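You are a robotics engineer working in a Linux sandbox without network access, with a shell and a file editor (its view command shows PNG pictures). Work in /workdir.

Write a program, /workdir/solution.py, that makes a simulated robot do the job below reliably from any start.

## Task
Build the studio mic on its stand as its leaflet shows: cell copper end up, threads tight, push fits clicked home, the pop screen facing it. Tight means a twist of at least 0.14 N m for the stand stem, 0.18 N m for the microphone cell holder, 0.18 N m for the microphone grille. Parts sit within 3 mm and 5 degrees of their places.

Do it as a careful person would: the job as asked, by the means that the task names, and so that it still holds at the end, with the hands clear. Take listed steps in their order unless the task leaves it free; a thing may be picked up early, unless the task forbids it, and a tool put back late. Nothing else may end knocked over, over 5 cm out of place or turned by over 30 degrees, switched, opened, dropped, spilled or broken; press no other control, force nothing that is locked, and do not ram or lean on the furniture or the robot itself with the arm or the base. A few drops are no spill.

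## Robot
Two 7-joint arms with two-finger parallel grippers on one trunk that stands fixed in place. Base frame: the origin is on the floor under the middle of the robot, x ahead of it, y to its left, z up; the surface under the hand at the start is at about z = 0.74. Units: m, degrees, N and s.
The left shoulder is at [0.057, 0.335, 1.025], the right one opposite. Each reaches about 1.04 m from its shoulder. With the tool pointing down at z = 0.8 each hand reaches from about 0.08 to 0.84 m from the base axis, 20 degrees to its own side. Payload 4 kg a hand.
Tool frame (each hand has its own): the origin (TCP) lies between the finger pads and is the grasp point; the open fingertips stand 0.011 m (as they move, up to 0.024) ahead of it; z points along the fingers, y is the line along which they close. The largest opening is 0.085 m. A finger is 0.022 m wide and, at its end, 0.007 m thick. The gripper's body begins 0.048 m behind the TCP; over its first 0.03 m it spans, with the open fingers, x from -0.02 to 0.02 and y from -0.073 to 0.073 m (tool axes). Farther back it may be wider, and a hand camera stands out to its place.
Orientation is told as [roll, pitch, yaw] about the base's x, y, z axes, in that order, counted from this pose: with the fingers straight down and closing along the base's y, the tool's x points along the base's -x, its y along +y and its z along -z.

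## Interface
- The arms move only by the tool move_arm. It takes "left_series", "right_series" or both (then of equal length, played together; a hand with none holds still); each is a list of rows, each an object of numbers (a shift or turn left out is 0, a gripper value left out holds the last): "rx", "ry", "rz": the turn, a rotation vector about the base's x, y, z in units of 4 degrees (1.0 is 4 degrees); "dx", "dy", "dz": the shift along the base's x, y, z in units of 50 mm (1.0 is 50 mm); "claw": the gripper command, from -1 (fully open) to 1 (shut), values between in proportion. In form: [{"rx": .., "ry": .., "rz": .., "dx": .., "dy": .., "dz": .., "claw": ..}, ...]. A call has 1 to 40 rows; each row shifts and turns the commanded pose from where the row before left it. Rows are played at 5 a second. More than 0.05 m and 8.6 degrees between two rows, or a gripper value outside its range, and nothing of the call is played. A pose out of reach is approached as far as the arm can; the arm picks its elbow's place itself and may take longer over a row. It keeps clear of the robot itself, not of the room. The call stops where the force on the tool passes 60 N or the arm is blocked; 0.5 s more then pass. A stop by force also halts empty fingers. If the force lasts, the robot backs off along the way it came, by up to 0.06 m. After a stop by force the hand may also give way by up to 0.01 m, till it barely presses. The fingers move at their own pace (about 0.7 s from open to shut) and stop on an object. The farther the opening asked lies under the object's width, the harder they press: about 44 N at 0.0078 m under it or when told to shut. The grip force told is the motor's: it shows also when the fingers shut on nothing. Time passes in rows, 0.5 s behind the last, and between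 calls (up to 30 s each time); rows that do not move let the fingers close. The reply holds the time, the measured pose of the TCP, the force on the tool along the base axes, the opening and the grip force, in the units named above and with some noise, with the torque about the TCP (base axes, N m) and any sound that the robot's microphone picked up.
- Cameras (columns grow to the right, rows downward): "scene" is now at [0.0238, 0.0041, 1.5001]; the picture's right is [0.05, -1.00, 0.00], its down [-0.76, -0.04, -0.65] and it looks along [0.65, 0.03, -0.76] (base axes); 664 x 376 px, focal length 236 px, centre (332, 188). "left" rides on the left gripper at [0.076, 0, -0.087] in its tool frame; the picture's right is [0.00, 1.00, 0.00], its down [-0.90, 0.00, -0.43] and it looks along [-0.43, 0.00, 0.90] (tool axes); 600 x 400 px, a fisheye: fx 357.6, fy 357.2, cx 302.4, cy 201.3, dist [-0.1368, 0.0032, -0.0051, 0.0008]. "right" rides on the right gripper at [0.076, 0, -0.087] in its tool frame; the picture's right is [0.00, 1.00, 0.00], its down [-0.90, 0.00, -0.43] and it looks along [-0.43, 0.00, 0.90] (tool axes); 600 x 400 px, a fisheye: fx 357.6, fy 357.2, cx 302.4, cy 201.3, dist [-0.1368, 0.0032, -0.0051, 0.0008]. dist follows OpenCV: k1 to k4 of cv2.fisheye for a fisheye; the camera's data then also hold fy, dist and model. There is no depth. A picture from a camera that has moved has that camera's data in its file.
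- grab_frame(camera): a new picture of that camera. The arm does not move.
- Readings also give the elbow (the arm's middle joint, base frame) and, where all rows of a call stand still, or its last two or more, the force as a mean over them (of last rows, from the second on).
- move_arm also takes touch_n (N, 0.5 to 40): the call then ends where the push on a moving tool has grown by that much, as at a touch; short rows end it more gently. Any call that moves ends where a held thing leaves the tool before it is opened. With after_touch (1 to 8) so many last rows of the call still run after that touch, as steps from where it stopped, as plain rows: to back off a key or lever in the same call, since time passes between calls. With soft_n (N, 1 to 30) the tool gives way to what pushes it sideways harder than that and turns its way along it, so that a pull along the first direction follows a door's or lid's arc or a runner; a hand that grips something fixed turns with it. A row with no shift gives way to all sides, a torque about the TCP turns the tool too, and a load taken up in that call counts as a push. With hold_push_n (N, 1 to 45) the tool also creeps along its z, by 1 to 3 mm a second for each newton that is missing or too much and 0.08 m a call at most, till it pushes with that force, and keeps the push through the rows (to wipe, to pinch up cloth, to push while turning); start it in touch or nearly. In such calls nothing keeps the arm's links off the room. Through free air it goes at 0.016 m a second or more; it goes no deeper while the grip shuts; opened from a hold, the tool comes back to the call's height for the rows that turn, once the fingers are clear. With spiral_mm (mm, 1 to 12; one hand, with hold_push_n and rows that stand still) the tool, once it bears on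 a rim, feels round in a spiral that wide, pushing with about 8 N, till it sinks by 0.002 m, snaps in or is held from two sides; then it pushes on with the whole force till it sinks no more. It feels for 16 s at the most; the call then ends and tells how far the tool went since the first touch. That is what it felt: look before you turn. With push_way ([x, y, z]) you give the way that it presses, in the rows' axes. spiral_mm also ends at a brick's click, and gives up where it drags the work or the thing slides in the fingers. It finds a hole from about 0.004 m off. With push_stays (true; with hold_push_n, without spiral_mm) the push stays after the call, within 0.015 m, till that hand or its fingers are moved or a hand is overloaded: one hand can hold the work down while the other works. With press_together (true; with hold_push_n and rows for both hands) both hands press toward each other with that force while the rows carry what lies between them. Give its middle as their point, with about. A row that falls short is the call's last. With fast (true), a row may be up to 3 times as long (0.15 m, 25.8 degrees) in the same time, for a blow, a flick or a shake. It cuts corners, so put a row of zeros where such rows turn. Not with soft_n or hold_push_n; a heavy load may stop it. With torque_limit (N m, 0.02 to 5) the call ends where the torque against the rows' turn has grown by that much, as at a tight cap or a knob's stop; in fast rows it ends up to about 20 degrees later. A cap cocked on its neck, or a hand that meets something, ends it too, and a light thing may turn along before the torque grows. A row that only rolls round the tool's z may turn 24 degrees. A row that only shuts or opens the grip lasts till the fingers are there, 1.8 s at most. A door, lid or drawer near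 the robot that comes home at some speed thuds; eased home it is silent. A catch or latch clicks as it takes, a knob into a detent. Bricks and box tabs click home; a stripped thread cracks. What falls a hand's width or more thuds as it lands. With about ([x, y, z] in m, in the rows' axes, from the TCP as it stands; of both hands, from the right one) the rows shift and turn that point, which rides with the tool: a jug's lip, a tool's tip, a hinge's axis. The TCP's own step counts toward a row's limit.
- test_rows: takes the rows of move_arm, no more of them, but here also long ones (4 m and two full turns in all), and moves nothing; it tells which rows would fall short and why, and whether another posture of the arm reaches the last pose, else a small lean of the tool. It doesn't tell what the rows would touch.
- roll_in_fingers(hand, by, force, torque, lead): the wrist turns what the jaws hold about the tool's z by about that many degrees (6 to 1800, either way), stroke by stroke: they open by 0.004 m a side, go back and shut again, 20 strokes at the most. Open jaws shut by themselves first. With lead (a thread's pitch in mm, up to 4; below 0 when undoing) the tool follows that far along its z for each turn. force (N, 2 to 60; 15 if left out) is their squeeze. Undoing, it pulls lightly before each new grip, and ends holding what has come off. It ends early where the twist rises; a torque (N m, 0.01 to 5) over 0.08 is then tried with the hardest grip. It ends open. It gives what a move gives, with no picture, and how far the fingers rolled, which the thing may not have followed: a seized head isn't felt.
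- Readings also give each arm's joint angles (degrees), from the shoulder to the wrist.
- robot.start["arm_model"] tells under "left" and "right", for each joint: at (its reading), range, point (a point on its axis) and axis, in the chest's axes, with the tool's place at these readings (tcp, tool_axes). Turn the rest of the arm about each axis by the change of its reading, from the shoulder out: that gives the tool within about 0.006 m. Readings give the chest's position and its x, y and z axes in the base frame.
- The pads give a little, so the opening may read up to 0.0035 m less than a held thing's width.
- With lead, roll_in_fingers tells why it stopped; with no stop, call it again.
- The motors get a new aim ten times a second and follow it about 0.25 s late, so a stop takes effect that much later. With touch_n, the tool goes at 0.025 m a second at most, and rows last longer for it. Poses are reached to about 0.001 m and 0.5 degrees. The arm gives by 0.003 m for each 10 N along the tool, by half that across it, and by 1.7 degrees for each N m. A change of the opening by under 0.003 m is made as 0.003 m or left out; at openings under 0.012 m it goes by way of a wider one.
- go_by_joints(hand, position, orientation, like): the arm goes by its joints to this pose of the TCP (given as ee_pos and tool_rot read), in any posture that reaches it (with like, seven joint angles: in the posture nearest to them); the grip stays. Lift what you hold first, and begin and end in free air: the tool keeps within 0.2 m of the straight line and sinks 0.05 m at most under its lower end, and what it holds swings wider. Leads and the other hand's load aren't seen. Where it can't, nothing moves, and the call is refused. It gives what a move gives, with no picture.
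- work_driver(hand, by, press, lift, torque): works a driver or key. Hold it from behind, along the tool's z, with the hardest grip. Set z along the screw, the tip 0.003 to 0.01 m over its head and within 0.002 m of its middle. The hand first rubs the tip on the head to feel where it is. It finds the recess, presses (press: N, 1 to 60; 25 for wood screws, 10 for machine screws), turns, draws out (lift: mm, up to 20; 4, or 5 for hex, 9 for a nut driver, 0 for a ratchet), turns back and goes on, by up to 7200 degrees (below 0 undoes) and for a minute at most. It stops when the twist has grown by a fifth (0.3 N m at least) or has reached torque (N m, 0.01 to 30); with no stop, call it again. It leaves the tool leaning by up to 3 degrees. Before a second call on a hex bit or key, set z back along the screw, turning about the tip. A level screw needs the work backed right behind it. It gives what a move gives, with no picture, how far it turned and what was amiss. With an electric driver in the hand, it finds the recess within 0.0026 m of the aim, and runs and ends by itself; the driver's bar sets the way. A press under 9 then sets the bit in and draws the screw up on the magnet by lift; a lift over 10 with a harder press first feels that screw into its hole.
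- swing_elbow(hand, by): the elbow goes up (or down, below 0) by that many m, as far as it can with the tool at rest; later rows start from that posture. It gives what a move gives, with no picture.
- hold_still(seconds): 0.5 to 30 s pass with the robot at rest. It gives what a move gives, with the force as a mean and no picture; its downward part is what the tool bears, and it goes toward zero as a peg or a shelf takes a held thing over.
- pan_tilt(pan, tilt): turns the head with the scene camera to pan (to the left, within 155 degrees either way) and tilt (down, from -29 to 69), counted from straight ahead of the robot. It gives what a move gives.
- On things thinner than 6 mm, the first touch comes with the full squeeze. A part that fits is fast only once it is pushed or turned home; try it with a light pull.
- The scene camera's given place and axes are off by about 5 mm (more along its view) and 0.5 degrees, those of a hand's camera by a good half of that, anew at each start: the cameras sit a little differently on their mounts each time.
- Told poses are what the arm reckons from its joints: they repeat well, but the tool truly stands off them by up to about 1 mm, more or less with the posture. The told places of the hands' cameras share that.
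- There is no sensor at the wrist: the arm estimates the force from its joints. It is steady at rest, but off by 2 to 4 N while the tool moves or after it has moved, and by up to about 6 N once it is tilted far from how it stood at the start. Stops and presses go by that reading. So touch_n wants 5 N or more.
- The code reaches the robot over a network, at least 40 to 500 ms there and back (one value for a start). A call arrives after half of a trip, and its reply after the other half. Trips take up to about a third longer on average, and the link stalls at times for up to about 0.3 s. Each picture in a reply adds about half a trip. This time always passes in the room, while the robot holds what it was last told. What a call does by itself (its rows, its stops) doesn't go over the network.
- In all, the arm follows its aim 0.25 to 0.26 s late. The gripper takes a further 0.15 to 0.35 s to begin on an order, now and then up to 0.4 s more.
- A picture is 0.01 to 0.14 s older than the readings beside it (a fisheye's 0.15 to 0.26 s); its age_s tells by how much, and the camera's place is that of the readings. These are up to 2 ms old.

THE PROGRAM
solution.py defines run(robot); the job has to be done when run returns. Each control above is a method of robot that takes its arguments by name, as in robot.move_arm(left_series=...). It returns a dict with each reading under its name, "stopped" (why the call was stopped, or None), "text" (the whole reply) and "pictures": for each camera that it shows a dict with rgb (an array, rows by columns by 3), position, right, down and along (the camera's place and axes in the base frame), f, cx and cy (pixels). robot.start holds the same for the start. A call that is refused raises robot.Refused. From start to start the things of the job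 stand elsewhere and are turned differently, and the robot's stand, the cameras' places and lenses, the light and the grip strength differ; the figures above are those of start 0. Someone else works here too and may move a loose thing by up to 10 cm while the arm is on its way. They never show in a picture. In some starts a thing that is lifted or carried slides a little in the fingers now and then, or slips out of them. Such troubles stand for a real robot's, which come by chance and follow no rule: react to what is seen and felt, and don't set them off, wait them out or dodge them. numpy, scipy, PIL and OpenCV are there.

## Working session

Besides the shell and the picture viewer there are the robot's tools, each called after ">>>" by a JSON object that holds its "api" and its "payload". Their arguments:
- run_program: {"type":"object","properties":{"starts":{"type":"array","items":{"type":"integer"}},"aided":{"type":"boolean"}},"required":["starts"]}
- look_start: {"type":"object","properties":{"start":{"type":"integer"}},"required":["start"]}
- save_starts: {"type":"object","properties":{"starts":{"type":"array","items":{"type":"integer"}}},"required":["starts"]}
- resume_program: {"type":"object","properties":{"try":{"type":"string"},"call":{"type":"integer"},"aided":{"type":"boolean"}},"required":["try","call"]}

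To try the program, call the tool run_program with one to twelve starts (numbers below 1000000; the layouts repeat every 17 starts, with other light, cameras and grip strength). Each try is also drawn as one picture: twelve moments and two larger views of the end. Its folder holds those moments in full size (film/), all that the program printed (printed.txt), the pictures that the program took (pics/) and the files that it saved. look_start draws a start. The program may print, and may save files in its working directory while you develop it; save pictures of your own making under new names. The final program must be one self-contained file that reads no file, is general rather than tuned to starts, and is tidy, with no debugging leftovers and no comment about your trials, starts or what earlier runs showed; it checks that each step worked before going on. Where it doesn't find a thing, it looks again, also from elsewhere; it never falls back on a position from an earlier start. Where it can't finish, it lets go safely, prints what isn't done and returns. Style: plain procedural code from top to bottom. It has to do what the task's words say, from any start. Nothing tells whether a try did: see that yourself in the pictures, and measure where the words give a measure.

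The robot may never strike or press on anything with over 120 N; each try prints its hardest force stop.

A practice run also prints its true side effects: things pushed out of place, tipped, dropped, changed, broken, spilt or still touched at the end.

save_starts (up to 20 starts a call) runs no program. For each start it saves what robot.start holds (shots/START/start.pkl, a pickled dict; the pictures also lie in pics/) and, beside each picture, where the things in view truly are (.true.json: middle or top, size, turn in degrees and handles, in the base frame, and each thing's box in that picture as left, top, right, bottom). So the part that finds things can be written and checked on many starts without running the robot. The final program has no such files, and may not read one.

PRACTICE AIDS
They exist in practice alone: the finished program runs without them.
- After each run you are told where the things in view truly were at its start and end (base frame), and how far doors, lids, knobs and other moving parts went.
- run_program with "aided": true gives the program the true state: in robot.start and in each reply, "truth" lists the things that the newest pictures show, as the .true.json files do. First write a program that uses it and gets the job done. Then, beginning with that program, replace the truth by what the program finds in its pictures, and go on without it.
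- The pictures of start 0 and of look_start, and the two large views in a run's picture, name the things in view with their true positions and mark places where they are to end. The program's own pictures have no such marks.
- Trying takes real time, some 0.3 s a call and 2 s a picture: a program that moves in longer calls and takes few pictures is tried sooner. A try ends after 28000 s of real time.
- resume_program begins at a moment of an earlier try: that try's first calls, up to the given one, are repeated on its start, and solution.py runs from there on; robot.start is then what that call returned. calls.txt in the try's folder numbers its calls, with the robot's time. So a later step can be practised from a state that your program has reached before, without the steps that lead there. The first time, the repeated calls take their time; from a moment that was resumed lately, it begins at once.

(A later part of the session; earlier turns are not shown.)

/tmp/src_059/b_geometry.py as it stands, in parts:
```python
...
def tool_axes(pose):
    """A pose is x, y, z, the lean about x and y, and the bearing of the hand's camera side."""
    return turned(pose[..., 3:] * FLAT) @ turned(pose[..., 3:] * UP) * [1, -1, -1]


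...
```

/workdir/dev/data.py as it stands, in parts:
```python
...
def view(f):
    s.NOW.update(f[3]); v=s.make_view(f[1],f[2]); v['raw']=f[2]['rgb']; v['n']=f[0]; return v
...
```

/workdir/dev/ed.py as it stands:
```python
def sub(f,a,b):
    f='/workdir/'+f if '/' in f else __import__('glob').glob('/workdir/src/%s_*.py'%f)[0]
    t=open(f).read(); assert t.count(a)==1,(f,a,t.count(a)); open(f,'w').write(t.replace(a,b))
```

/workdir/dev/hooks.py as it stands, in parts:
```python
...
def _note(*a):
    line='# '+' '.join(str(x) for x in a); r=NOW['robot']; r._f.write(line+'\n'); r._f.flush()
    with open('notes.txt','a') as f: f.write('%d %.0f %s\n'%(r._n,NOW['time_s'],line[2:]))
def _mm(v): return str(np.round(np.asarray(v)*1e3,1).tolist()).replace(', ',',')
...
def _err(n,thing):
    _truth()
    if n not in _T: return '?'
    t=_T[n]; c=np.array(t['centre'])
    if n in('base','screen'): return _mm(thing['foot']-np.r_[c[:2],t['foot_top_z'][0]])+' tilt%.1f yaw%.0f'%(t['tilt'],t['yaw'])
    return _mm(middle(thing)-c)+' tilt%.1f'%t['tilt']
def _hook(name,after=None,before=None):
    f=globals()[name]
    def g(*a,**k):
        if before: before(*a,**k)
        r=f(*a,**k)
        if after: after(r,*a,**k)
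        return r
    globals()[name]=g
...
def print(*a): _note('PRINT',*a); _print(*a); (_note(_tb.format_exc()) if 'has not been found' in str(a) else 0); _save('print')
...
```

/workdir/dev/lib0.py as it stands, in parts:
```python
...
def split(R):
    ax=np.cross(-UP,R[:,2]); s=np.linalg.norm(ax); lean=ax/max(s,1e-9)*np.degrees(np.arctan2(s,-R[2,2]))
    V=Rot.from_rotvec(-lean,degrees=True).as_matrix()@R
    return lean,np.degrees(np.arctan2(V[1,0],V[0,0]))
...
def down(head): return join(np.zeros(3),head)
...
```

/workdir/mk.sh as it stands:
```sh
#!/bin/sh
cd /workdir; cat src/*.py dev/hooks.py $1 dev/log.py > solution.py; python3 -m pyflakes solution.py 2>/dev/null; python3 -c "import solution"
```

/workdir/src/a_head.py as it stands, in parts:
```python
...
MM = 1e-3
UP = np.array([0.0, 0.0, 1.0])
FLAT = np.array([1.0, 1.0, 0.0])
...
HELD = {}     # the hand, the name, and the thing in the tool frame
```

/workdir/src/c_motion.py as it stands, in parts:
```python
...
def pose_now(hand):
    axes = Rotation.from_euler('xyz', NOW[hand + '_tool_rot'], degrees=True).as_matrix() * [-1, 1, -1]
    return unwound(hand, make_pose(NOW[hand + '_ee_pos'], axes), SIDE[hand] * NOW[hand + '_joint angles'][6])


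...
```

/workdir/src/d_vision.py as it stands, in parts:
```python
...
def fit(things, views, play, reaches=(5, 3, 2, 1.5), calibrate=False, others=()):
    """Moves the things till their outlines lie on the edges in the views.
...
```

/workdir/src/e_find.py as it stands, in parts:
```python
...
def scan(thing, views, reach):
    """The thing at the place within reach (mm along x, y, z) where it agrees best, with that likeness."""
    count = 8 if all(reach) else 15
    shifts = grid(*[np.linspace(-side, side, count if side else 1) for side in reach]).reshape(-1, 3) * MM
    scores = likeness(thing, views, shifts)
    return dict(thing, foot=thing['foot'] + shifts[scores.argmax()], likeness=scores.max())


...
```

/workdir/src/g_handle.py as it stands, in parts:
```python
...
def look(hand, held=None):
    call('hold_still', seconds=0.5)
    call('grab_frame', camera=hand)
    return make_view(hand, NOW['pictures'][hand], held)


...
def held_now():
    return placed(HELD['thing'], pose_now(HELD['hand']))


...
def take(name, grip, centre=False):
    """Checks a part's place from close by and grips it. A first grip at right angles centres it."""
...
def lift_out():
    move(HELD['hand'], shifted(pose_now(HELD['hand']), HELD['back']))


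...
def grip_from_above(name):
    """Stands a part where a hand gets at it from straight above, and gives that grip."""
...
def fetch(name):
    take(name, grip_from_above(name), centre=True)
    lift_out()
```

```bash
cd /workdir && cat nt.sh lg.sh pre.sh ex.sh rs.sh; grep -n -B8 -A8 "does not go on" runs/061_start123/notes.txt | cut -c1-140
```

```text
#!/bin/sh
egrep "${3:-PRINT|lineup| in | top |False}" /workdir/runs/$1/notes.txt | sed 's/ crown-whole/ cw/; s/^\([0-9]*\) [0-9]* */\1 /; s/lineup/L/; s/relerr //' | cut -c1-90 | head -${2:-60} | tr '\n' ';'; echo
#!/bin/sh
# lg.sh run from to
awk -v a=$2 -v b=$3 '$1 ~ /^[0-9]+$/ {n=$1} n>=a && n<=b' /workdir/runs/$1/log.txt | grep -v "hold_still" | sed 's/stops so far: [0-9]* *\/* *//; s/the force on the tool changed by as much as was asked/TOUCH/; s/move_arm //; s/hand out of reach, approached as far as the arm can/OOR/; s/ | *$//' | cut -c1-${4:-190}
#!/bin/sh
# pre.sh run regex n : the log lines before a printed trouble
grep -B${3:-6} -E "^# PRINT .*$2" /workdir/runs/$1/log.txt | grep -vE 'hold_still|grab_frame' | sed 's/ ey[-0-9.]*//; s/: the force on the tool.*//; s/ Mz[-0-9.]*//; s/ move_arm//' | cut -c1-${4:-170}
#!/bin/sh
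# ex.sh run state file : builds a solution that loads the state and runs experiment() of the file
cd /workdir; f=$(ls runs/$1/state_$2.pkl runs/$1/state_$2_*.pkl 2>/dev/null| head -1)
cat $3 > /tmp/resume.py
cat >> /tmp/resume.py <<F

def run(robot):
    for a,b in zip((THINGS,MOUNT,ROOM,HELD,BUILT,NOW),_pk.load(open('/workdir/$f','rb'))): a.extend(b) if a is BUILT else a.update(b)
    ROOM.setdefault('mapped',set()); RINGS['base']=THINGS['base']['rings']
    NOW.update(robot.start,robot=robot); experiment()
F
./mk.sh /tmp/resume.py
#!/bin/sh
# rs.sh run step : builds a solution that goes on from the saved state
cd /workdir; f=$(ls runs/$1/state_$2.pkl runs/$1/state_$2_*.pkl 2>/dev/null| head -1); echo $f
cat > /tmp/resume.py <<F

_ps,_done=persist,['survey']
def begin(robot):
    for a,b in zip((THINGS,MOUNT,ROOM,HELD,BUILT,NOW),_pk.load(open('/workdir/$f','rb'))): a.extend(b) if a is BUILT else a.update(b)
    ROOM.setdefault('mapped',set()); RINGS['base']=THINGS['base']['rings']
    NOW.update(robot.start,robot=robot); _done.extend(BUILT+['base']*bool(BUILT))
    if 'print' in '$f': recover()
def persist(n): return n in _done or _ps(n)
F
./mk.sh /tmp/resume.py
91-678 1376  hold preamp True 0.78 [0.0,-0.4,36.4] [-0.6,-0.2,-0.4] tilt0.0
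92-682 1385 put () 0.7401
93-682 1385 PRINT the preamp sinks 4.6 mm into the sleeve
94-682 1385 take sleeve left [0.0, -0.0, -20.0] c1.8
95-686 1391  confirm sleeve True 0.67 [-0.6,1.1,0.0] tilt0.0
96-704 1420  hold sleeve True 0.69 [0.3,-0.1,62.2] [0.2,-0.5,2.5] tilt0.0
97-704 1420  confirm base True 0.75 [-0.0,0.9,-0.0] tilt0.0 yaw-89
98-704 1420 lineup sleeve relerr [-0.0,1.2] crown-whole [-0.0,-0.0]
99:786 1534 PRINT sleeve: the sleeve does not go on
100-793 1542  hold sleeve True 0.64 [-0.3,-0.1,62.2] [0.0,-0.2,2.6] tilt1.0
101-797 1551 put (np.True_,) 0.7427
102-837 1614 survey missing ['fallen disc']
103-837 1614 take sleeve left [0.0, -0.0, -50.0] c1.7
104-844 1626  confirm sleeve True 0.71 [-0.3,1.6,0.0] tilt0.0
105-865 1657  hold sleeve True 0.82 [-1.0,-0.4,62.9] [-1.0,0.9,-0.4] tilt0.0
106-865 1657  confirm base True 0.74 [-0.0,1.2,-0.0] tilt0.0 yaw-89
107-865 1657 lineup sleeve relerr [0.9,0.5] crown-whole [-0.1,0.0]
--
109-875 1676 top sleeve -0.3 LOOSE
110-882 1693 top sleeve -1.2 
111-883 1694 STEP preamp
112-883 1694 take preamp left [0.0, -0.0, -50.0] c2.1
113-888 1700  confirm preamp True 0.71 [-0.1,0.0,-0.5] tilt0.0
114-909 1732  hold preamp True 0.69 [1.4,-0.2,36.8] [1.5,-1.1,3.3] tilt0.0
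115-909 1732  confirm base True 0.75 [-0.1,0.9,-0.0] tilt0.0 yaw-89
116-909 1732 lineup preamp relerr [-1.6,2.0] crown-whole [0.0,-0.0]
117:991 1838 PRINT preamp: the preamp does not go on
118-999 1846  hold preamp False 0.79 [-2.0,-0.3,43.8] [-0.1,0.3,0.9] tilt4.0
119-1002 1850  hold preamp True 0.59 [-1.3,-0.3,43.8] [0.4,0.8,1.5] tilt2.0
120-1006 1859 put (np.True_,) 0.7422
121-1052 1930 survey missing ['fallen disc']
122-1052 1930 take preamp left [0.0, -0.0, -40.0] c1.8
123-1059 1943  confirm preamp True 0.70 [-0.1,-0.1,-0.5] tilt0.0
124-1082 1977  hold preamp True 0.76 [-0.2,-0.1,36.1] [-0.9,0.3,-0.9] tilt0.0
125-1082 1977  confirm base True 0.76 [-0.5,1.0,-0.0] tilt0.0 yaw-89
```

```bash
cd /workdir && f() { ./lg.sh $1 $2 $3 260 | sed 's/ q\[[^]]*\]//; s/ ey[-0-9.]*//; s/ Mz[-0-9.]*//; s/stopped in row/row/' | cut -c1-150; }; f 061_start123 686 725; echo ...;  f 061_start123 895 935
```

```text
686  grab_frame camera=left
#  confirm sleeve True 0.67 [-0.6,1.1,0.0] tilt0.0
687 1394.2 left=6 p[0.399,0.0426,0.8829] r[0.2,-0.1,-155.4] F[1.3,-0.5,-2.5] w0.0604
688 1396.1 left=6 p[0.3974,0.0415,0.8825] r[0.0,0.0,-109.7] F[2.4,0.2,-1.9] w0.0604
689 1400.2 left=16 touch_n=10 p[0.3994,0.0425,0.8035] r[-0.1,0.1,-110.3] F[0.6,-0.6,0.1] w0.0604
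690 1401.2 left=1 p[0.3983,0.0412,0.8023] r[-0.1,0.1,-109.8] F[0.6,0.3,-1.6] w0.0604
691 1402.1 left=1 p[0.3984,0.0422,0.8026] r[-0.1,0.0,-109.8] F[0.6,-0.3,-1.1] w0.0604
692 1404.2 left=1 p[0.3985,0.0422,0.8029] r[-0.1,0.0,-109.8] F[0.7,0.1,-1.6] w0.0412
693 1405.6 left=1 p[0.3985,0.0423,0.8029] r[-0.1,0.0,-109.8] F[0.7,0.1,-1.7] w0.0604
694 1407.6 left=6 p[0.3987,0.0414,0.8026] r[-0.1,0.0,-155.2] F[2.1,0.7,-1.9] w0.0604
695 1409.5 left=6 p[0.3988,0.0427,0.8032] r[0.2,0.2,160.3] F[1.0,0.2,-1.1] w0.0604
696 1410.5 left=1 p[0.3985,0.0426,0.8021] r[0.1,0.2,160.3] F[0.9,-0.6,0.2] w0.0604
697 1411.5 left=1 p[0.3986,0.0425,0.8023] r[0.2,0.2,160.3] F[0.9,-0.6,0.2] w0.0604
698 1412.5 left=1 p[0.3979,0.0411,0.8022] r[0.1,0.2,160.3] F[1.8,1.3,-1.2] w0.0604
699 1413.4 left=1 p[0.3987,0.0425,0.802] r[0.2,0.2,160.3] F[-0.7,-0.2,-2.5] w0.0604
700 1415.5 left=1 p[0.3986,0.0424,0.8022] r[0.2,0.2,160.3] F[-0.6,-1.2,-1.9] w0.0412
701 1416.8 left=3 p[0.3985,0.0428,0.8829] r[0.2,0.1,160.3] F[0.7,-1.3,-3.6] w0.0412
702 1419.2 left=7 p[0.6074,0.015,0.9699] r[0.1,-0.4,150.1] F[-0.4,1.0,-1.7] w0.0412
704  grab_frame camera=left
#  hold sleeve True 0.69 [0.3,-0.1,62.2] [0.2,-0.5,2.5] tilt0.0
#  confirm base True 0.75 [-0.0,0.9,-0.0] tilt0.0 yaw-89
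# lineup sleeve relerr [-0.0,1.2] crown-whole [-0.0,-0.0]
705 1421.9 left=1 p[0.6073,0.0145,0.95] r[0.0,-0.2,150.2] F[0.4,0.0,-2.0] w0.0412
706 1422.9 left=1 p[0.6069,0.0146,0.9393] r[0.1,-0.3,150.1] F[0.0,-0.2,-1.0] w0.0412
707 1423.8 left=1 p[0.6068,0.0148,0.9373] r[0.1,-0.3,150.1] F[0.7,0.2,-2.1] w0.0412
708 1424.8 left=1 p[0.6068,0.0147,0.9353] r[0.1,-0.3,150.1] F[1.1,0.6,-0.9] w0.0412
709 1431.7 left=32 touch_n=5 p[0.6073,0.0141,0.8803] r[0.1,-0.2,150.1] F[1.8,-1.0,0.6] w0.0412 | row 31 (left hand): TOUCH
710 1433.6 left=7 touch_n=7 p[0.6074,0.0141,0.8803] r[0.1,-0.2,150.1] F[1.2,-2.1,0.2] w0.0412 | row 6 (left hand): TOUCH
711 1434.6 left=1 p[0.607,0.0151,0.8876] r[0.1,-0.4,150.2] F[1.6,0.1,-3.0] w0.0412
712 1435.5 left=1 p[0.6073,0.015,0.8851] r[0.1,-0.3,150.2] F[0.3,-0.9,-1.5] w0.0412
713 1436.5 left=1 p[0.6073,0.0144,0.8835] r[0.1,-0.2,150.1] F[0.2,-0.5,-0.2] w0.0412
714 1438.2 left=6 touch_n=5 p[0.6076,0.0143,0.8804] r[0.1,-0.3,150.1] F[2.0,-0.8,0.9] w0.0412 | row 5 (left hand): TOUCH
715 1440.2 left=7 touch_n=7 p[0.6078,0.0141,0.8804] r[0.0,-0.3,150.1] F[1.3,-0.2,0.4] w0.0412 | row 6 (left hand): TOUCH
716 1441.1 left=1 p[0.6071,0.015,0.8875] r[0.1,-0.4,150.1] F[1.5,-1.0,-3.3] w0.0412
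717 1442.1 left=1 p[0.6077,0.015,0.8858] r[0.1,-0.3,150.1] F[1.1,-0.7,-2.1] w0.0412
718 1443.0 left=1 p[0.6077,0.0144,0.8842] r[0.2,-0.2,150.1] F[1.9,-0.3,0.4] w0.0412
719 1444.6 left=7 touch_n=5 p[0.6073,0.015,0.8804] r[0.3,-0.1,150.1] F[-0.3,-1.1,-0.2] w0.0412 | row 4 (left hand): TOUCH
720 1446.7 left=7 touch_n=7 p[0.6076,0.0149,0.8804] r[0.3,-0.2,150.1] F[0.8,-1.3,0.2] w0.0412 | row 6 (left hand): TOUCH
721 1447.6 left=1 p[0.6078,0.0161,0.8882] r[0.3,-0.2,150.1] F[1.0,-0.3,-2.4] w0.0412
722 1448.6 left=1 p[0.6069,0.0149,0.8852] r[0.3,-0.2,150.1] F[1.6,0.2,-1.4] w0.0412
723 1449.5 left=1 p[0.6069,0.0149,0.884] r[0.5,0.1,150.1] F[1.5,-2.0,0.4] w0.0412
724 1450.9 left=6 touch_n=5 p[0.6069,0.0151,0.8805] r[0.4,0.1,150.0] F[1.7,-1.8,0.3] w0.0412 | row 3 (left hand): TOUCH
725 1453.1 left=7 touch_n=7 p[0.607,0.0148,0.8804] r[0.1,0.0,150.0] F[1.1,-1.0,-0.5] w0.0412 | row 7 (left hand): TOUCH
...
895 1712.3 left=1 p[0.4492,-0.1728,0.7763] r[-0.3,0.2,-140.1] F[0.9,-1.5,-2.2] w0.0507
896 1713.2 left=1 p[0.4492,-0.1728,0.7762] r[-0.3,0.2,-140.1] F[0.8,-1.5,-2.1] w0.0507
897 1715.1 left=1 p[0.4485,-0.173,0.7765] r[-0.3,0.2,-140.1] F[0.7,-0.2,-1.6] w0.0329
898 1716.5 left=1 p[0.4484,-0.1729,0.7764] r[-0.4,0.2,-140.1] F[0.2,-0.3,-2.2] w0.0517
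899 1718.4 left=6 p[0.4491,-0.173,0.7754] r[-0.2,-0.2,175.1] F[-0.1,-1.2,-0.7] w0.0517
900 1720.4 left=6 p[0.4486,-0.1722,0.7761] r[-0.1,0.1,129.8] F[0.1,-0.9,-1.4] w0.0517
901 1721.4 left=1 p[0.4487,-0.1735,0.7767] r[-0.1,0.2,130.0] F[0.6,-0.6,-1.5] w0.0517
902 1722.4 left=1 p[0.4487,-0.1734,0.7756] r[-0.1,0.2,130.0] F[0.9,0.1,-0.5] w0.0517
903 1723.3 left=1 p[0.4486,-0.1734,0.7764] r[-0.1,0.2,130.0] F[0.4,0.1,-1.8] w0.0517
904 1724.3 left=1 p[0.4495,-0.172,0.7765] r[-0.1,0.2,130.0] F[-0.5,0.3,-1.6] w0.0517
905 1726.3 left=1 p[0.4495,-0.1722,0.7768] r[0.0,0.2,130.0] F[-0.6,0.5,1.1] w0.0329
906 1727.7 left=3 p[0.4488,-0.1719,0.8562] r[0.0,-0.1,130.0] F[0.4,-0.8,-2.7] w0.0329
907 1730.3 left=8 p[0.607,0.0145,0.9545] r[0.0,0.1,149.7] F[0.6,0.3,-3.2] w0.0325
909  grab_frame camera=left
#  hold preamp True 0.69 [1.4,-0.2,36.8] [1.5,-1.1,3.3] tilt0.0
#  confirm base True 0.75 [-0.1,0.9,-0.0] tilt0.0 yaw-89
# lineup preamp relerr [-1.6,2.0] crown-whole [0.0,-0.0]
910 1733.0 left=1 p[0.6068,0.0156,0.9329] r[-0.1,0.2,149.7] F[1.0,0.1,-2.0] w0.0325
911 1734.0 left=1 p[0.6056,0.0152,0.9268] r[-0.1,0.2,149.7] F[0.7,0.4,1.6] w0.0325
912 1735.0 left=1 p[0.6059,0.0149,0.9264] r[-0.2,0.2,149.7] F[-0.3,1.2,7.7] w0.0325
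913 1735.9 left=1 p[0.6073,0.0138,0.9246] r[-0.2,1.0,149.6] F[2.5,-2.5,11.7] w0.0325
914 1737.4 left=9 touch_n=5 p[0.6079,0.0131,0.924] r[-0.1,1.1,149.7] F[0.8,-0.8,-0.5] w0.0325 | row 4 (left hand): TOUCH
915 1739.2 left=14 touch_n=7 p[0.6084,0.0129,0.9238] r[-0.1,1.0,149.7] F[1.5,-0.8,-0.6] w0.0325 | row 5 (left hand): TOUCH
916 1740.2 left=1 p[0.6078,0.0135,0.9241] r[0.0,0.9,149.7] F[3.6,-3.0,-13.0] w0.0325
917 1741.3 left=1 p[0.6081,0.0139,0.9449] r[-0.2,1.8,149.7] F[1.0,-1.0,-0.6] w0.0325
918 1742.3 left=1 p[0.6056,0.0176,0.9235] r[-0.3,1.4,149.7] F[2.2,0.3,4.7] w0.0325
919 1743.8 left=9 touch_n=5 p[0.6056,0.0178,0.9225] r[-0.2,1.5,149.7] F[1.8,-1.0,-3.1] w0.0325 | row 4 (left hand): TOUCH
920 1745.7 left=13 touch_n=7 p[0.6048,0.0178,0.9241] r[-0.4,0.8,149.7] F[1.7,1.1,-0.4] w0.0325 | row 5 (left hand): TOUCH
921 1746.6 left=1 p[0.6035,0.0164,0.9317] r[-0.3,0.8,149.7] F[1.3,0.1,-3.7] w0.0325
922 1747.6 left=1 p[0.6055,0.0169,0.9294] r[-0.3,0.8,149.7] F[1.4,-0.1,-1.5] w0.0325
923 1748.5 left=1 p[0.6055,0.0168,0.9261] r[-0.3,0.8,149.7] F[1.2,-0.2,-1.3] w0.0325
924 1750.2 left=10 touch_n=5 p[0.6059,0.0175,0.9221] r[-0.4,0.9,149.7] F[1.9,0.6,-0.4] w0.0325 | row 5 (left hand): TOUCH
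925 1752.2 left=12 touch_n=7 p[0.6058,0.0172,0.9219] r[-0.7,1.2,149.7] F[1.3,1.1,0.4] w0.0325 | row 6 (left hand): TOUCH
926 1753.2 left=1 p[0.6053,0.0162,0.9295] r[-0.3,0.8,149.7] F[1.7,-0.1,-3.9] w0.0325
927 1754.2 left=1 p[0.6046,0.016,0.927] r[-0.4,0.9,149.7] F[1.2,0.7,-1.3] w0.0325
928 1755.1 left=1 p[0.6049,0.0172,0.9245] r[-0.4,0.8,149.7] F[1.6,-0.6,0.3] w0.0325
929 1756.8 left=9 touch_n=5 p[0.6059,0.0173,0.9222] r[-0.4,0.9,149.7] F[2.3,0.1,-0.8] w0.0325 | row 4 (left hand): TOUCH
930 1758.7 left=12 touch_n=7 p[0.6059,0.0172,0.9221] r[-0.5,0.9,149.7] F[1.2,1.8,0.5] w0.0325 | row 6 (left hand): TOUCH
931 1759.7 left=1 p[0.6042,0.0162,0.9293] r[-0.4,0.8,149.7] F[1.2,-0.4,-3.5] w0.0325
932 1760.6 left=1 p[0.6045,0.0162,0.9272] r[-0.4,0.8,149.7] F[0.6,-0.4,-2.5] w0.0325
933 1761.6 left=1 p[0.6046,0.0163,0.9251] r[-0.4,0.8,149.7] F[0.4,-0.2,-0.7] w0.0325
934 1762.9 left=9 touch_n=5 p[0.605,0.0162,0.9251] r[-0.4,0.8,149.7] F[1.2,-0.8,-1.2] w0.0325 | row 3 (left hand): TOUCH
935 1764.9 left=15 touch_n=7 p[0.6055,0.0167,0.9251] r[-0.4,0.8,149.7] F[0.8,-1.0,-1.5] w0.0325 | row 6 (left hand): TOUCH
```

```bash
cd /workdir && cat > dev/rd.py <<'EOF'
import pickle
def load(run):
    out=[]
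    with open(f'/workdir/runs/{run}/all.pkl','rb') as f:
        while True:
            try: out.append(pickle.load(f))
            except EOFError: return out
EOF
cd dev; python3 - <<'EOF'
from rd import load
import numpy as np
A=load('061_start123')
for n,name,kw,r,p in A:
    if 904<=n<=920 or 988<=n<=1003:
        t=[x for x in r.get('truth') or [] if 'preamp' in x['name']]
        print(n,name[:5],r.get('left_ee_pos'),t and (np.round(t[0]['centre'],4).tolist(),t[0]['tilt']), r.get('left_grip_force'), r.get('left_gripper_width'))
EOF
cd ..; cat runs/0[45]*/notes.txt runs/061*/notes.txt | grep " hold " | python3 -c "
import sys,re
for l in sys.stdin:
    m=re.findall(r'\[([^]]*)\]',l)
    if len(m)==2:
        e=[float(x) for x in m[1].split(',')]
        if 'False' in l or abs(e[2])>1.6: print(l.strip()[:100])
" | sort -u -k3 | head -70
```

```text
904 move_ [0.4495, -0.172, 0.7765] ([0.449, -0.173, 0.759], 0) 0.1 0.0517
905 move_ [0.4495, -0.1722, 0.7768] ([0.449, -0.172, 0.759], 0) 43.0 0.0329
906 move_ [0.4488, -0.1719, 0.8562] ([0.449, -0.172, 0.839], 0) 43.1 0.0329
907 move_ [0.607, 0.0145, 0.9545] ([0.607, 0.015, 0.933], 0) 42.9 0.0325
908 hold_ [0.6071, 0.0145, 0.9546] ([0.607, 0.015, 0.933], 0) 43.3 0.0325
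909 grab_ None ([0.607, 0.015, 0.933], 0) None None
910 move_ [0.6068, 0.0156, 0.9329] ([0.607, 0.016, 0.906], 0) 43.4 0.0325
911 move_ [0.6056, 0.0152, 0.9268] ([0.605, 0.015, 0.899], 0) 43.5 0.0325
912 move_ [0.6059, 0.0149, 0.9264] ([0.606, 0.015, 0.899], 1) 43.4 0.0325
913 move_ [0.6073, 0.0138, 0.9246] ([0.607, 0.014, 0.897], 6) 43.4 0.0325
914 move_ [0.6079, 0.0131, 0.924] ([0.607, 0.014, 0.897], 9) 43.0 0.0325
915 move_ [0.6084, 0.0129, 0.9238] ([0.608, 0.013, 0.897], 10) 43.0 0.0325
916 move_ [0.6078, 0.0135, 0.9241] ([0.607, 0.014, 0.897], 9) 42.9 0.0325
917 move_ [0.6081, 0.0139, 0.9449] ([0.608, 0.014, 0.918], 6) 43.2 0.0325
918 move_ [0.6056, 0.0176, 0.9235] ([0.605, 0.018, 0.897], 8) 43.2 0.0325
919 move_ [0.6056, 0.0178, 0.9225] ([0.605, 0.018, 0.896], 4) 43.3 0.0325
920 move_ [0.6048, 0.0178, 0.9241] ([0.604, 0.018, 0.897], 5) 43.2 0.0325
988 move_ [0.6059, 0.0149, 0.9295] ([0.606, 0.015, 0.903], 3) 43.4 0.0325
989 move_ [0.606, 0.0148, 0.9265] ([0.606, 0.015, 0.9], 3) 43.4 0.0325
990 move_ [0.6058, 0.0149, 0.9264] ([0.606, 0.015, 0.9], 3) 43.1 0.0325
991 move_ [0.6054, 0.0146, 0.9334] ([0.605, 0.014, 0.907], 3) 43.5 0.0325
992 move_ [0.6056, 0.0148, 0.9337] ([0.605, 0.015, 0.907], 3) 43.4 0.0325
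993 move_ [0.6065, 0.0146, 0.9537] ([0.606, 0.015, 0.927], 4) 43.8 0.0325
994 move_ [0.6069, 0.0148, 0.9545] ([0.606, 0.015, 0.928], 4) 43.6 0.0325
995 move_ [0.6069, 0.0148, 0.9545] ([0.606, 0.015, 0.928], 4) 43.0 0.0325
996 move_ [0.5585, 0.0092, 0.9554] ([0.558, 0.009, 0.929], 4) 43.3 0.0325
997 move_ [0.4463, -0.0059, 0.8566] ([0.446, -0.006, 0.83], 4) 42.8 0.0325
998 hold_ [0.4463, -0.006, 0.8563] ([0.446, -0.006, 0.83], 4) 43.3 0.0325
999 grab_ None ([0.446, -0.006, 0.83], 4) None None
1000 move_ [0.4466, -0.0078, 0.864] ([0.448, -0.007, 0.838], 2) 43.1 0.0325
1001 hold_ [0.4465, -0.0078, 0.8638] ([0.448, -0.007, 0.837], 2) 42.7 0.0325
1002 grab_ None ([0.448, -0.007, 0.837], 2) None None
1003 move_ [0.4464, -0.0074, 0.7937] ([0.448, -0.007, 0.767], 2) 42.9 0.0325
592 1269  hold capsule False 0.67 [-7.6,0.1,28.4] [0.8,-0.1,2.3] tilt0.0
532 1023  hold capsule False 0.82 [9.0,-0.1,32.5] [-0.0,-0.0,-0.5] tilt0.0
597 1276  hold capsule True 0.61 [-7.2,0.1,28.4] [1.1,-0.2,2.4] tilt0.0
1558 2624  hold capsule True 0.82 [-4.3,-0.0,31.0] [0.4,0.1,-2.0] tilt1.0
291 619  hold damper False 0.84 [-1.2,0.0,23.1] [-0.7,-0.6,-0.3] tilt0.0
780 1513  hold grille False 0.87 [1.5,0.0,37.2] [1.4,-0.3,0.7] tilt0.0
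278 611  hold holder False 0.73 [-11.0,-0.6,34.7] [0.0,0.4,-3.7] tilt4.0
266 608  hold holder False 0.73 [-14.6,1.0,37.3] [-1.2,-1.5,-5.8] tilt2.0
266 580  hold holder False 0.86 [-11.4,0.4,20.3] [-1.2,-2.6,2.4] tilt1.0
318 712  hold holder True 0.67 [-1.6,1.2,25.4] [-0.6,-1.1,1.9] tilt0.0
281 615  hold holder True 0.74 [-10.8,-0.7,34.7] [0.4,0.0,-3.9] tilt4.0
363 775  hold holder True 0.74 [-2.1,1.5,25.4] [-1.2,-0.8,2.1] tilt0.0
269 611  hold holder True 0.75 [-14.4,1.1,37.3] [-1.6,-1.4,-6.3] tilt3.0
618 1089  hold holder True 0.75 [0.5,1.3,25.5] [1.0,-1.7,3.0] tilt1.0
603 1073  hold holder True 0.77 [0.8,1.1,25.5] [1.2,-2.0,2.7] tilt0.0
287 605  hold holder True 0.80 [-11.1,0.1,28.0] [0.6,0.3,-2.4] tilt1.0
255 561  hold holder True 0.84 [-8.7,0.2,28.3] [-0.6,0.2,3.9] tilt1.0
269 583  hold holder True 0.88 [-11.7,0.7,20.3] [-0.6,-2.6,2.0] tilt1.0
953 1944  hold liner False 0.93 [-1.4,-0.4,44.4] [-1.7,0.2,-2.1] tilt0.0
784 1656  hold liner True 0.67 [0.7,-0.4,38.4] [0.4,-1.1,2.4] tilt0.0
1943 3243  hold liner True 0.93 [-16.4,1.1,25.5] [0.0,-1.6,-2.1] tilt0.0
394 897  hold preamp False 0.76 [-0.2,0.6,39.2] [-0.6,-1.2,-1.1] tilt0.0
999 1846  hold preamp False 0.79 [-2.0,-0.3,43.8] [-0.1,0.3,0.9] tilt4.0
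643 1385  hold preamp True 0.69 [-1.3,1.4,36.0] [-72.3,-93.8,-24.8] tilt0.0
909 1732  hold preamp True 0.69 [1.4,-0.2,36.8] [1.5,-1.1,3.3] tilt0.0
465 1057  hold preamp True 0.75 [0.0,0.8,36.8] [-99.3,22.6,-25.7] tilt0.0
429 1019  hold preamp True 0.76 [-1.7,-0.5,36.3] [-98.7,-49.0,-24.5] tilt0.0
459 1008  hold preamp True 0.77 [1.4,-0.0,35.8] [-61.7,-230.5,103.5] tilt0.0
384 884  hold preamp True 0.78 [-0.3,0.1,35.9] [-88.6,-288.2,103.1] tilt0.0
411 933  hold preamp True 0.78 [-1.3,-0.6,35.9] [-100.4,-0.5,-23.9] tilt0.0
406 923  hold preamp True 0.80 [-0.1,0.4,36.2] [-170.3,-126.3,103.3] tilt0.0
564 1280  hold ring False 0.45 [-4.9,0.7,31.2] [-5.0,1.9,-6.5] tilt0.0
596 1330  hold ring False 0.54 [-3.9,1.1,23.7] [-3.5,0.8,-0.8] tilt0.0
650 1244  hold ring False 0.65 [0.4,-0.3,17.3] [0.2,0.8,0.7] tilt0.0
568 1285  hold ring True 0.50 [-4.9,0.8,31.2] [-5.0,1.6,-6.6] tilt3.0
71 1952  hold screen True 0.62 [-9.8,-0.1,28.4] [4.9,5.2,-2.0] tilt4.0 yaw-45
156 2090  hold screen True 0.80 [-10.1,-0.2,28.2] [1.1,-0.9,2.3] tilt1.0 yaw-150
565 1262  hold sleeve False 0.50 [-27.8,-0.2,46.6] [-1.2,-1.0,-0.2] tilt180.0
354 770  hold sleeve False 0.56 [-34.1,0.6,36.3] [-0.3,2.6,1.0] tilt0.0
433 918  hold sleeve False 0.57 [-35.7,0.5,37.9] [-0.2,2.6,-0.1] tilt0.0
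367 883  hold sleeve False 0.65 [-36.6,-0.3,36.6] [-0.4,-1.7,1.7] tilt0.0
1253 2160  hold sleeve False 0.67 [-34.5,0.4,40.5] [-0.5,-0.9,0.9] tilt3.0
371 866  hold sleeve False 0.71 [-35.7,0.1,38.1] [0.9,-1.0,-0.5] tilt180.0
535 1166  hold sleeve True 0.41 [-35.4,0.7,38.4] [0.7,0.0,-2.7] tilt1.0
484 1036  hold sleeve True 0.47 [-36.5,0.5,39.1] [0.5,-1.0,-1.7] tilt0.0
505 1056  hold sleeve True 0.49 [-33.0,0.2,43.6] [0.5,1.3,2.0] tilt1.0
469 1006  hold sleeve True 0.50 [-34.3,1.4,39.1] [0.5,-0.8,-2.4] tilt0.0
390 954  hold sleeve True 0.52 [-32.2,-0.5,43.7] [-1.1,-1.0,1.8] tilt179.0
357 773  hold sleeve True 0.57 [-34.0,1.0,36.3] [-0.1,1.9,1.7] tilt1.0
793 1542  hold sleeve True 0.64 [-0.3,-0.1,62.2] [0.0,-0.2,2.6] tilt1.0
704 1420  hold sleeve True 0.69 [0.3,-0.1,62.2] [0.2,-0.5,2.5] tilt0.0
191 480  hold spacer False 0.76 [-4.9,0.8,27.9] [-3.5,2.0,-2.8] tilt0.0
219 530  hold spacer False 0.82 [-4.0,1.0,26.8] [-3.2,1.1,-3.1] tilt0.0
222 534  hold spacer True 0.84 [-4.1,1.1,26.8] [-3.6,0.8,-3.2] tilt3.0
194 484  hold spacer True 0.84 [-4.7,0.9,27.9] [-3.8,1.3,-3.1] tilt3.0
88 151  hold stem False 0.68 [-17.6,0.5,28.5] [0.4,0.4,-5.3] tilt0.0
96 179  hold stem False 0.79 [-13.8,-0.0,28.6] [-2.0,-0.9,-2.5] tilt1.0
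216 338  hold stem False 0.82 [-12.9,1.1,30.7] [1.4,0.1,-1.9] tilt0.0
98 185  hold stem True 0.64 [-10.9,1.0,29.6] [-0.4,0.4,-3.4] tilt0.0
98 171  hold stem True 0.68 [-9.8,1.0,29.8] [1.4,-1.2,-2.0] tilt0.0
124 236  hold stem True 0.69 [-15.5,0.5,26.6] [-0.6,0.8,-3.0] tilt0.0
77 145  hold stem True 0.69 [-15.8,0.1,26.8] [0.4,0.0,-2.5] tilt0.0
113 216  hold stem True 0.72 [-14.8,0.3,25.8] [1.0,0.3,-2.5] tilt0.0
112 258  hold stem True 0.72 [-15.6,-0.1,26.2] [-0.4,0.7,-2.7] tilt0.0
149 236  hold stem True 0.73 [-14.2,0.1,27.2] [0.5,-1.1,-1.7] tilt0.0
576 858  hold stem True 0.74 [-12.5,0.6,31.2] [0.5,-0.6,-2.0] tilt1.0
97 182  hold stem True 0.76 [-13.5,0.2,27.1] [0.1,-1.2,-2.7] tilt0.0
185 290  hold stem True 0.77 [-13.8,-0.2,22.2] [0.4,0.4,2.2] tilt90.0
92 156  hold stem True 0.78 [-17.7,0.5,28.5] [0.3,0.1,-5.0] tilt1.0
93 174  hold stem True 0.79 [-13.3,0.2,30.7] [1.3,-0.0,-2.5] tilt0.0
```

```bash
cd /workdir && grep -h -A48 "^def fit(" src/*.py; grep -h -A14 "^def scan(" src/*.py; grep -h -A22 "^def make_view(" src/*.py
```

```text
def fit(things, views, play, reaches=(5, 3, 2, 1.5), calibrate=False, others=()):
    """Moves the things till their outlines lie on the edges in the views.

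    play tells how far they may be off: along x, y, z in mm and about them in degrees. With
    calibrate, the cameras' mounts are fitted as well. others may hide the things.
    """
    cameras = list(MOUNT)
    slack = np.r_[np.tile(play, len(things)), np.tile(np.repeat([3, 0.3], 3), len(cameras))]
    moved = np.r_[np.zeros(6 * len(things)), *MOUNT.values()]
    free = slice(None if calibrate else 6 * len(things))
    for reach in reaches:
        blocks = []
        for (number, thing), view in itertools.product(enumerate(things), views):
            rows, offsets, clearness = edge_equations(thing, view, reach, others)
            block = np.zeros((len(rows), len(things) + len(cameras), 6))
            block[:, number], block[:, len(things) + cameras.index(view['camera'])] = rows[:, :6], rows[:, 6:]
            blocks.append((block.reshape(len(rows), len(moved))[:, free], offsets, clearness))
        rows, offsets, clearness = map(np.concatenate, zip(*blocks))
        step = np.zeros(len(moved))
        for scale in (1, 0.5, 0.3, 0.3):
            weighted = rows.T * clearness / (1 + ((offsets - rows @ step[free]) / (scale * reach)) ** 2)
            step[free] = np.linalg.solve(weighted @ rows + np.diag(slack[free] ** -2.0),
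                                         weighted @ offsets - (moved / slack ** 2)[free])
        moved += step
        for thing, change in zip(things, step.reshape(-1, 6)):
            thing.update(foot=thing['foot'] + change[:3] * MM, axis=turned(change[3:]) @ thing['axis'])
        MOUNT.update(zip(cameras, moved.reshape(-1, 6)[len(things):].copy()))
def scan(thing, views, reach):
    """The thing at the place within reach (mm along x, y, z) where it agrees best, with that likeness."""
    count = 8 if all(reach) else 15
    shifts = grid(*[np.linspace(-side, side, count if side else 1) for side in reach]).reshape(-1, 3) * MM
    scores = likeness(thing, views, shifts)
    return dict(thing, foot=thing['foot'] + shifts[scores.argmax()], likeness=scores.max())


def resting(name, site, slope, heading):
    """The thing at rest on the height of the site, its telltale ring over that site."""
    rise, run = np.sin(np.radians(slope)), np.cos(np.radians(slope))
    axis = towards(heading) * run + UP * rise
    lowest = min(height * rise - ring[2] * run for ring in RINGS[name] for height in ring[:2])
    telltale = np.mean([ring[:2] for ring in RINGS[name] if ring[4] == LOOKS[name][0]])
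    return make_thing(name, site - (axis * FLAT * telltale + UP * lowest) * MM, axis)
def make_view(camera, picture, held=None):
    """A picture with its camera's data and its colours as multiples of the table's."""
    axes = Rotation.from_matrix(np.array([picture[key] for key in ('right', 'down', 'along')]).T)
    view = {'camera': camera, 'position': np.array(picture['position']), 'axes': axes.as_matrix(),
            'focal': np.array([picture['f'], picture.get('fy', picture['f'])]),
            'centre': np.array([picture['cx'], picture['cy']]), 'distortion': picture.get('dist')}
    rgb = cv2.GaussianBlur(picture['rgb'].astype(np.float32), (0, 0), 0.7) + 8
    view['open'] = open_pixels(view, rgb.shape[:2], held)
    table = box_points([(0.25, 0.78), (-0.33, 0.43), (TABLE, TABLE)], 10 * MM)
    table = table[in_view(view, table)]
    sample = rgb[pixel_index(view, project(view, table))] if len(table) > 200 else rgb[view['open']]
    view['rgb'] = rgb / np.median(sample, axis=0)
    view['cues'] = cue_maps(view['rgb']) * view['open']
    return view


# ---------------------------------------------------------------- the shapes of things

def make_thing(name, foot, axis=UP):
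    return {'rings': RINGS[name], 'foot': np.array(foot, float), 'axis': np.array(axis, float)}


def thing_axes(thing):
```

```bash
cd /workdir && PYTHONPATH=dev python3 - <<'EOF'
from ed import sub
sub('g', '''def check_hold(view):
    """Measures how the part sits in the fingers; tells whether that is still as it was gripped."""
    pose, before = pose_now(HELD['hand']), HELD['thing']
    axes = tool_axes(pose)
    views = [dict(view, position=(view['position'] - pose[:3]) @ axes, axes=axes.T @ view['axes'])]
    firm, slid = dict(before), scan(before, views, np.array([9, 0, 9]))
    fit([firm], views, (0.7, 0.4, 0.01, 0.02, 0.02, 0.02), (4, 3, 2))
''', '''def from_tool(view):
    """The view, told in the frame of the tool that holds the part."""
    pose = pose_now(HELD['hand'])
    return dict(view, position=(view['position'] - pose[:3]) @ tool_axes(pose), axes=tool_axes(pose).T @ view['axes'])


def sag(view):
    """How far the held part has slid out along the fingers since it was first seen in them."""
    views, first = [from_tool(view)], HELD.get('first seen', HELD['thing'])
    now = scan(dict(first, foot=first['foot'] + UP * 6 * MM), views, 7 * UP)
    fit([now], views, (0.01, 0.4, 3, 0.02, 0.02, 0.02), (4, 3, 2))
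    return now['foot'][2] - first['foot'][2]


def check_hold(view):
    """Measures how the part sits in the fingers; tells whether that is still as it was gripped."""
    views, before = [from_tool(view)], HELD['thing']
    firm, slid = dict(before), scan(before, views, np.array([9, 0, 9]))
    fit([firm], views, GRIPPED, (4, 3, 2))
''')
sub('g', '''def fetch(name):
    take(name, grip_from_above(name), centre=True)
    lift_out()''', '''def fetch(name):
    take(name, grip_from_above(name), centre=True)
    HELD['first seen'] = dict(HELD['thing'])
    fit([HELD['first seen']], [from_tool(look(HELD['hand']))], GRIPPED, (4, 3, 2))
    lift_out()''')
sub('a', '''LOOSE = (5, 5, 5, 8, 8, 8)                 # the same for a thing that may lean on another
''', '''LOOSE = (5, 5, 5, 8, 8, 8)                 # the same for a thing that may lean on another
GRIPPED = (0.7, 0.4, 0.01, 0.02, 0.02, 0.02)
''')
sub('h', "        if check_hold(view) or not tries_left:", "        if sag(view) < 2 * MM and check_hold(view) or not tries_left:")
sub('h', '''                return
        top = top * FLAT + held_now()['foot'] * UP
''', '''                return
        slid = sag(look(hand))
        if slid > MM and held_now()['foot'][2] - slid < deep_enough:
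            return
        if slid > 4 * MM:
            raise RuntimeError(f'the {HELD["name"]} has slid in the fingers')
        top = top * FLAT + held_now()['foot'] * UP
''')
sub('h', 'elif 5.35 <= depth < 8.5:', 'elif 5.35 <= depth < 7:')
sub('h', "in_sleeve = held_now()['foot'][2]", "in_sleeve = pose_now(HELD['hand'])[2]")
sub('g', '''gives the height of its foot, as the hand reckons it."""''', '''gives the height of the hand as it touches down."""')
sub('g', '''    thing = held_now()
    axis, height''', '''    thing, touchdown = held_now(), pose_now(hand)[2]
    axis, height''')
sub('g', "    return thing['foot'][2]\n", "    return touchdown\n")
EOF
cat >> dev/hooks.py <<'EOF'
_hook('sag',lambda r,v:_note(' sag',HELD['name'],'%.1f'%(r*1e3),'ref',_mm(HELD.get('first seen',HELD['thing'])['foot']),'true',_err(HELD['name'],held_now())))
EOF
cat > /tmp/probe.py <<'EOF'
_fi=feel_in
def feel_in(*a):
    _fi(*a); _note('SEATED'); sag(look(HELD['hand']))
EOF
./mk.sh /tmp/probe.py
```

```text
  File "<stdin>", line 56
    axis, height''')
                ^
SyntaxError: unterminated triple-quoted string literal (detected at line 57)
Traceback (most recent call last):
  File "<string>", line 1, in <module>
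    import solution
  File "/workdir/solution.py", line 1742, in <module>
    _hook('sag',lambda r,v:_note(' sag',HELD['name'],'%.1f'%(r*1e3),'ref',_mm(HELD.get('first seen',HELD['thing'])['foot']),'true',_err(HELD['name'],held_now())))
    ~~~~~^^^^^^^^^^^^^^^^^^^^^^^^^^^^^^^^^^^^^^^^^^^^^^^^^^^^^^^^^^^^^^^^^^^^^^^^^^^^^^^^^^^^^^^^^^^^^^^^^^^^^^^^^^^^^^^^^^^^^^^^^^^^^^^^^^^^^^^^^^^^^^^^^^^^^^^^^
  File "/workdir/solution.py", line 1721, in _hook
    f=globals()[name]
      ~~~~~~~~~^^^^^^
KeyError: 'sag'
```

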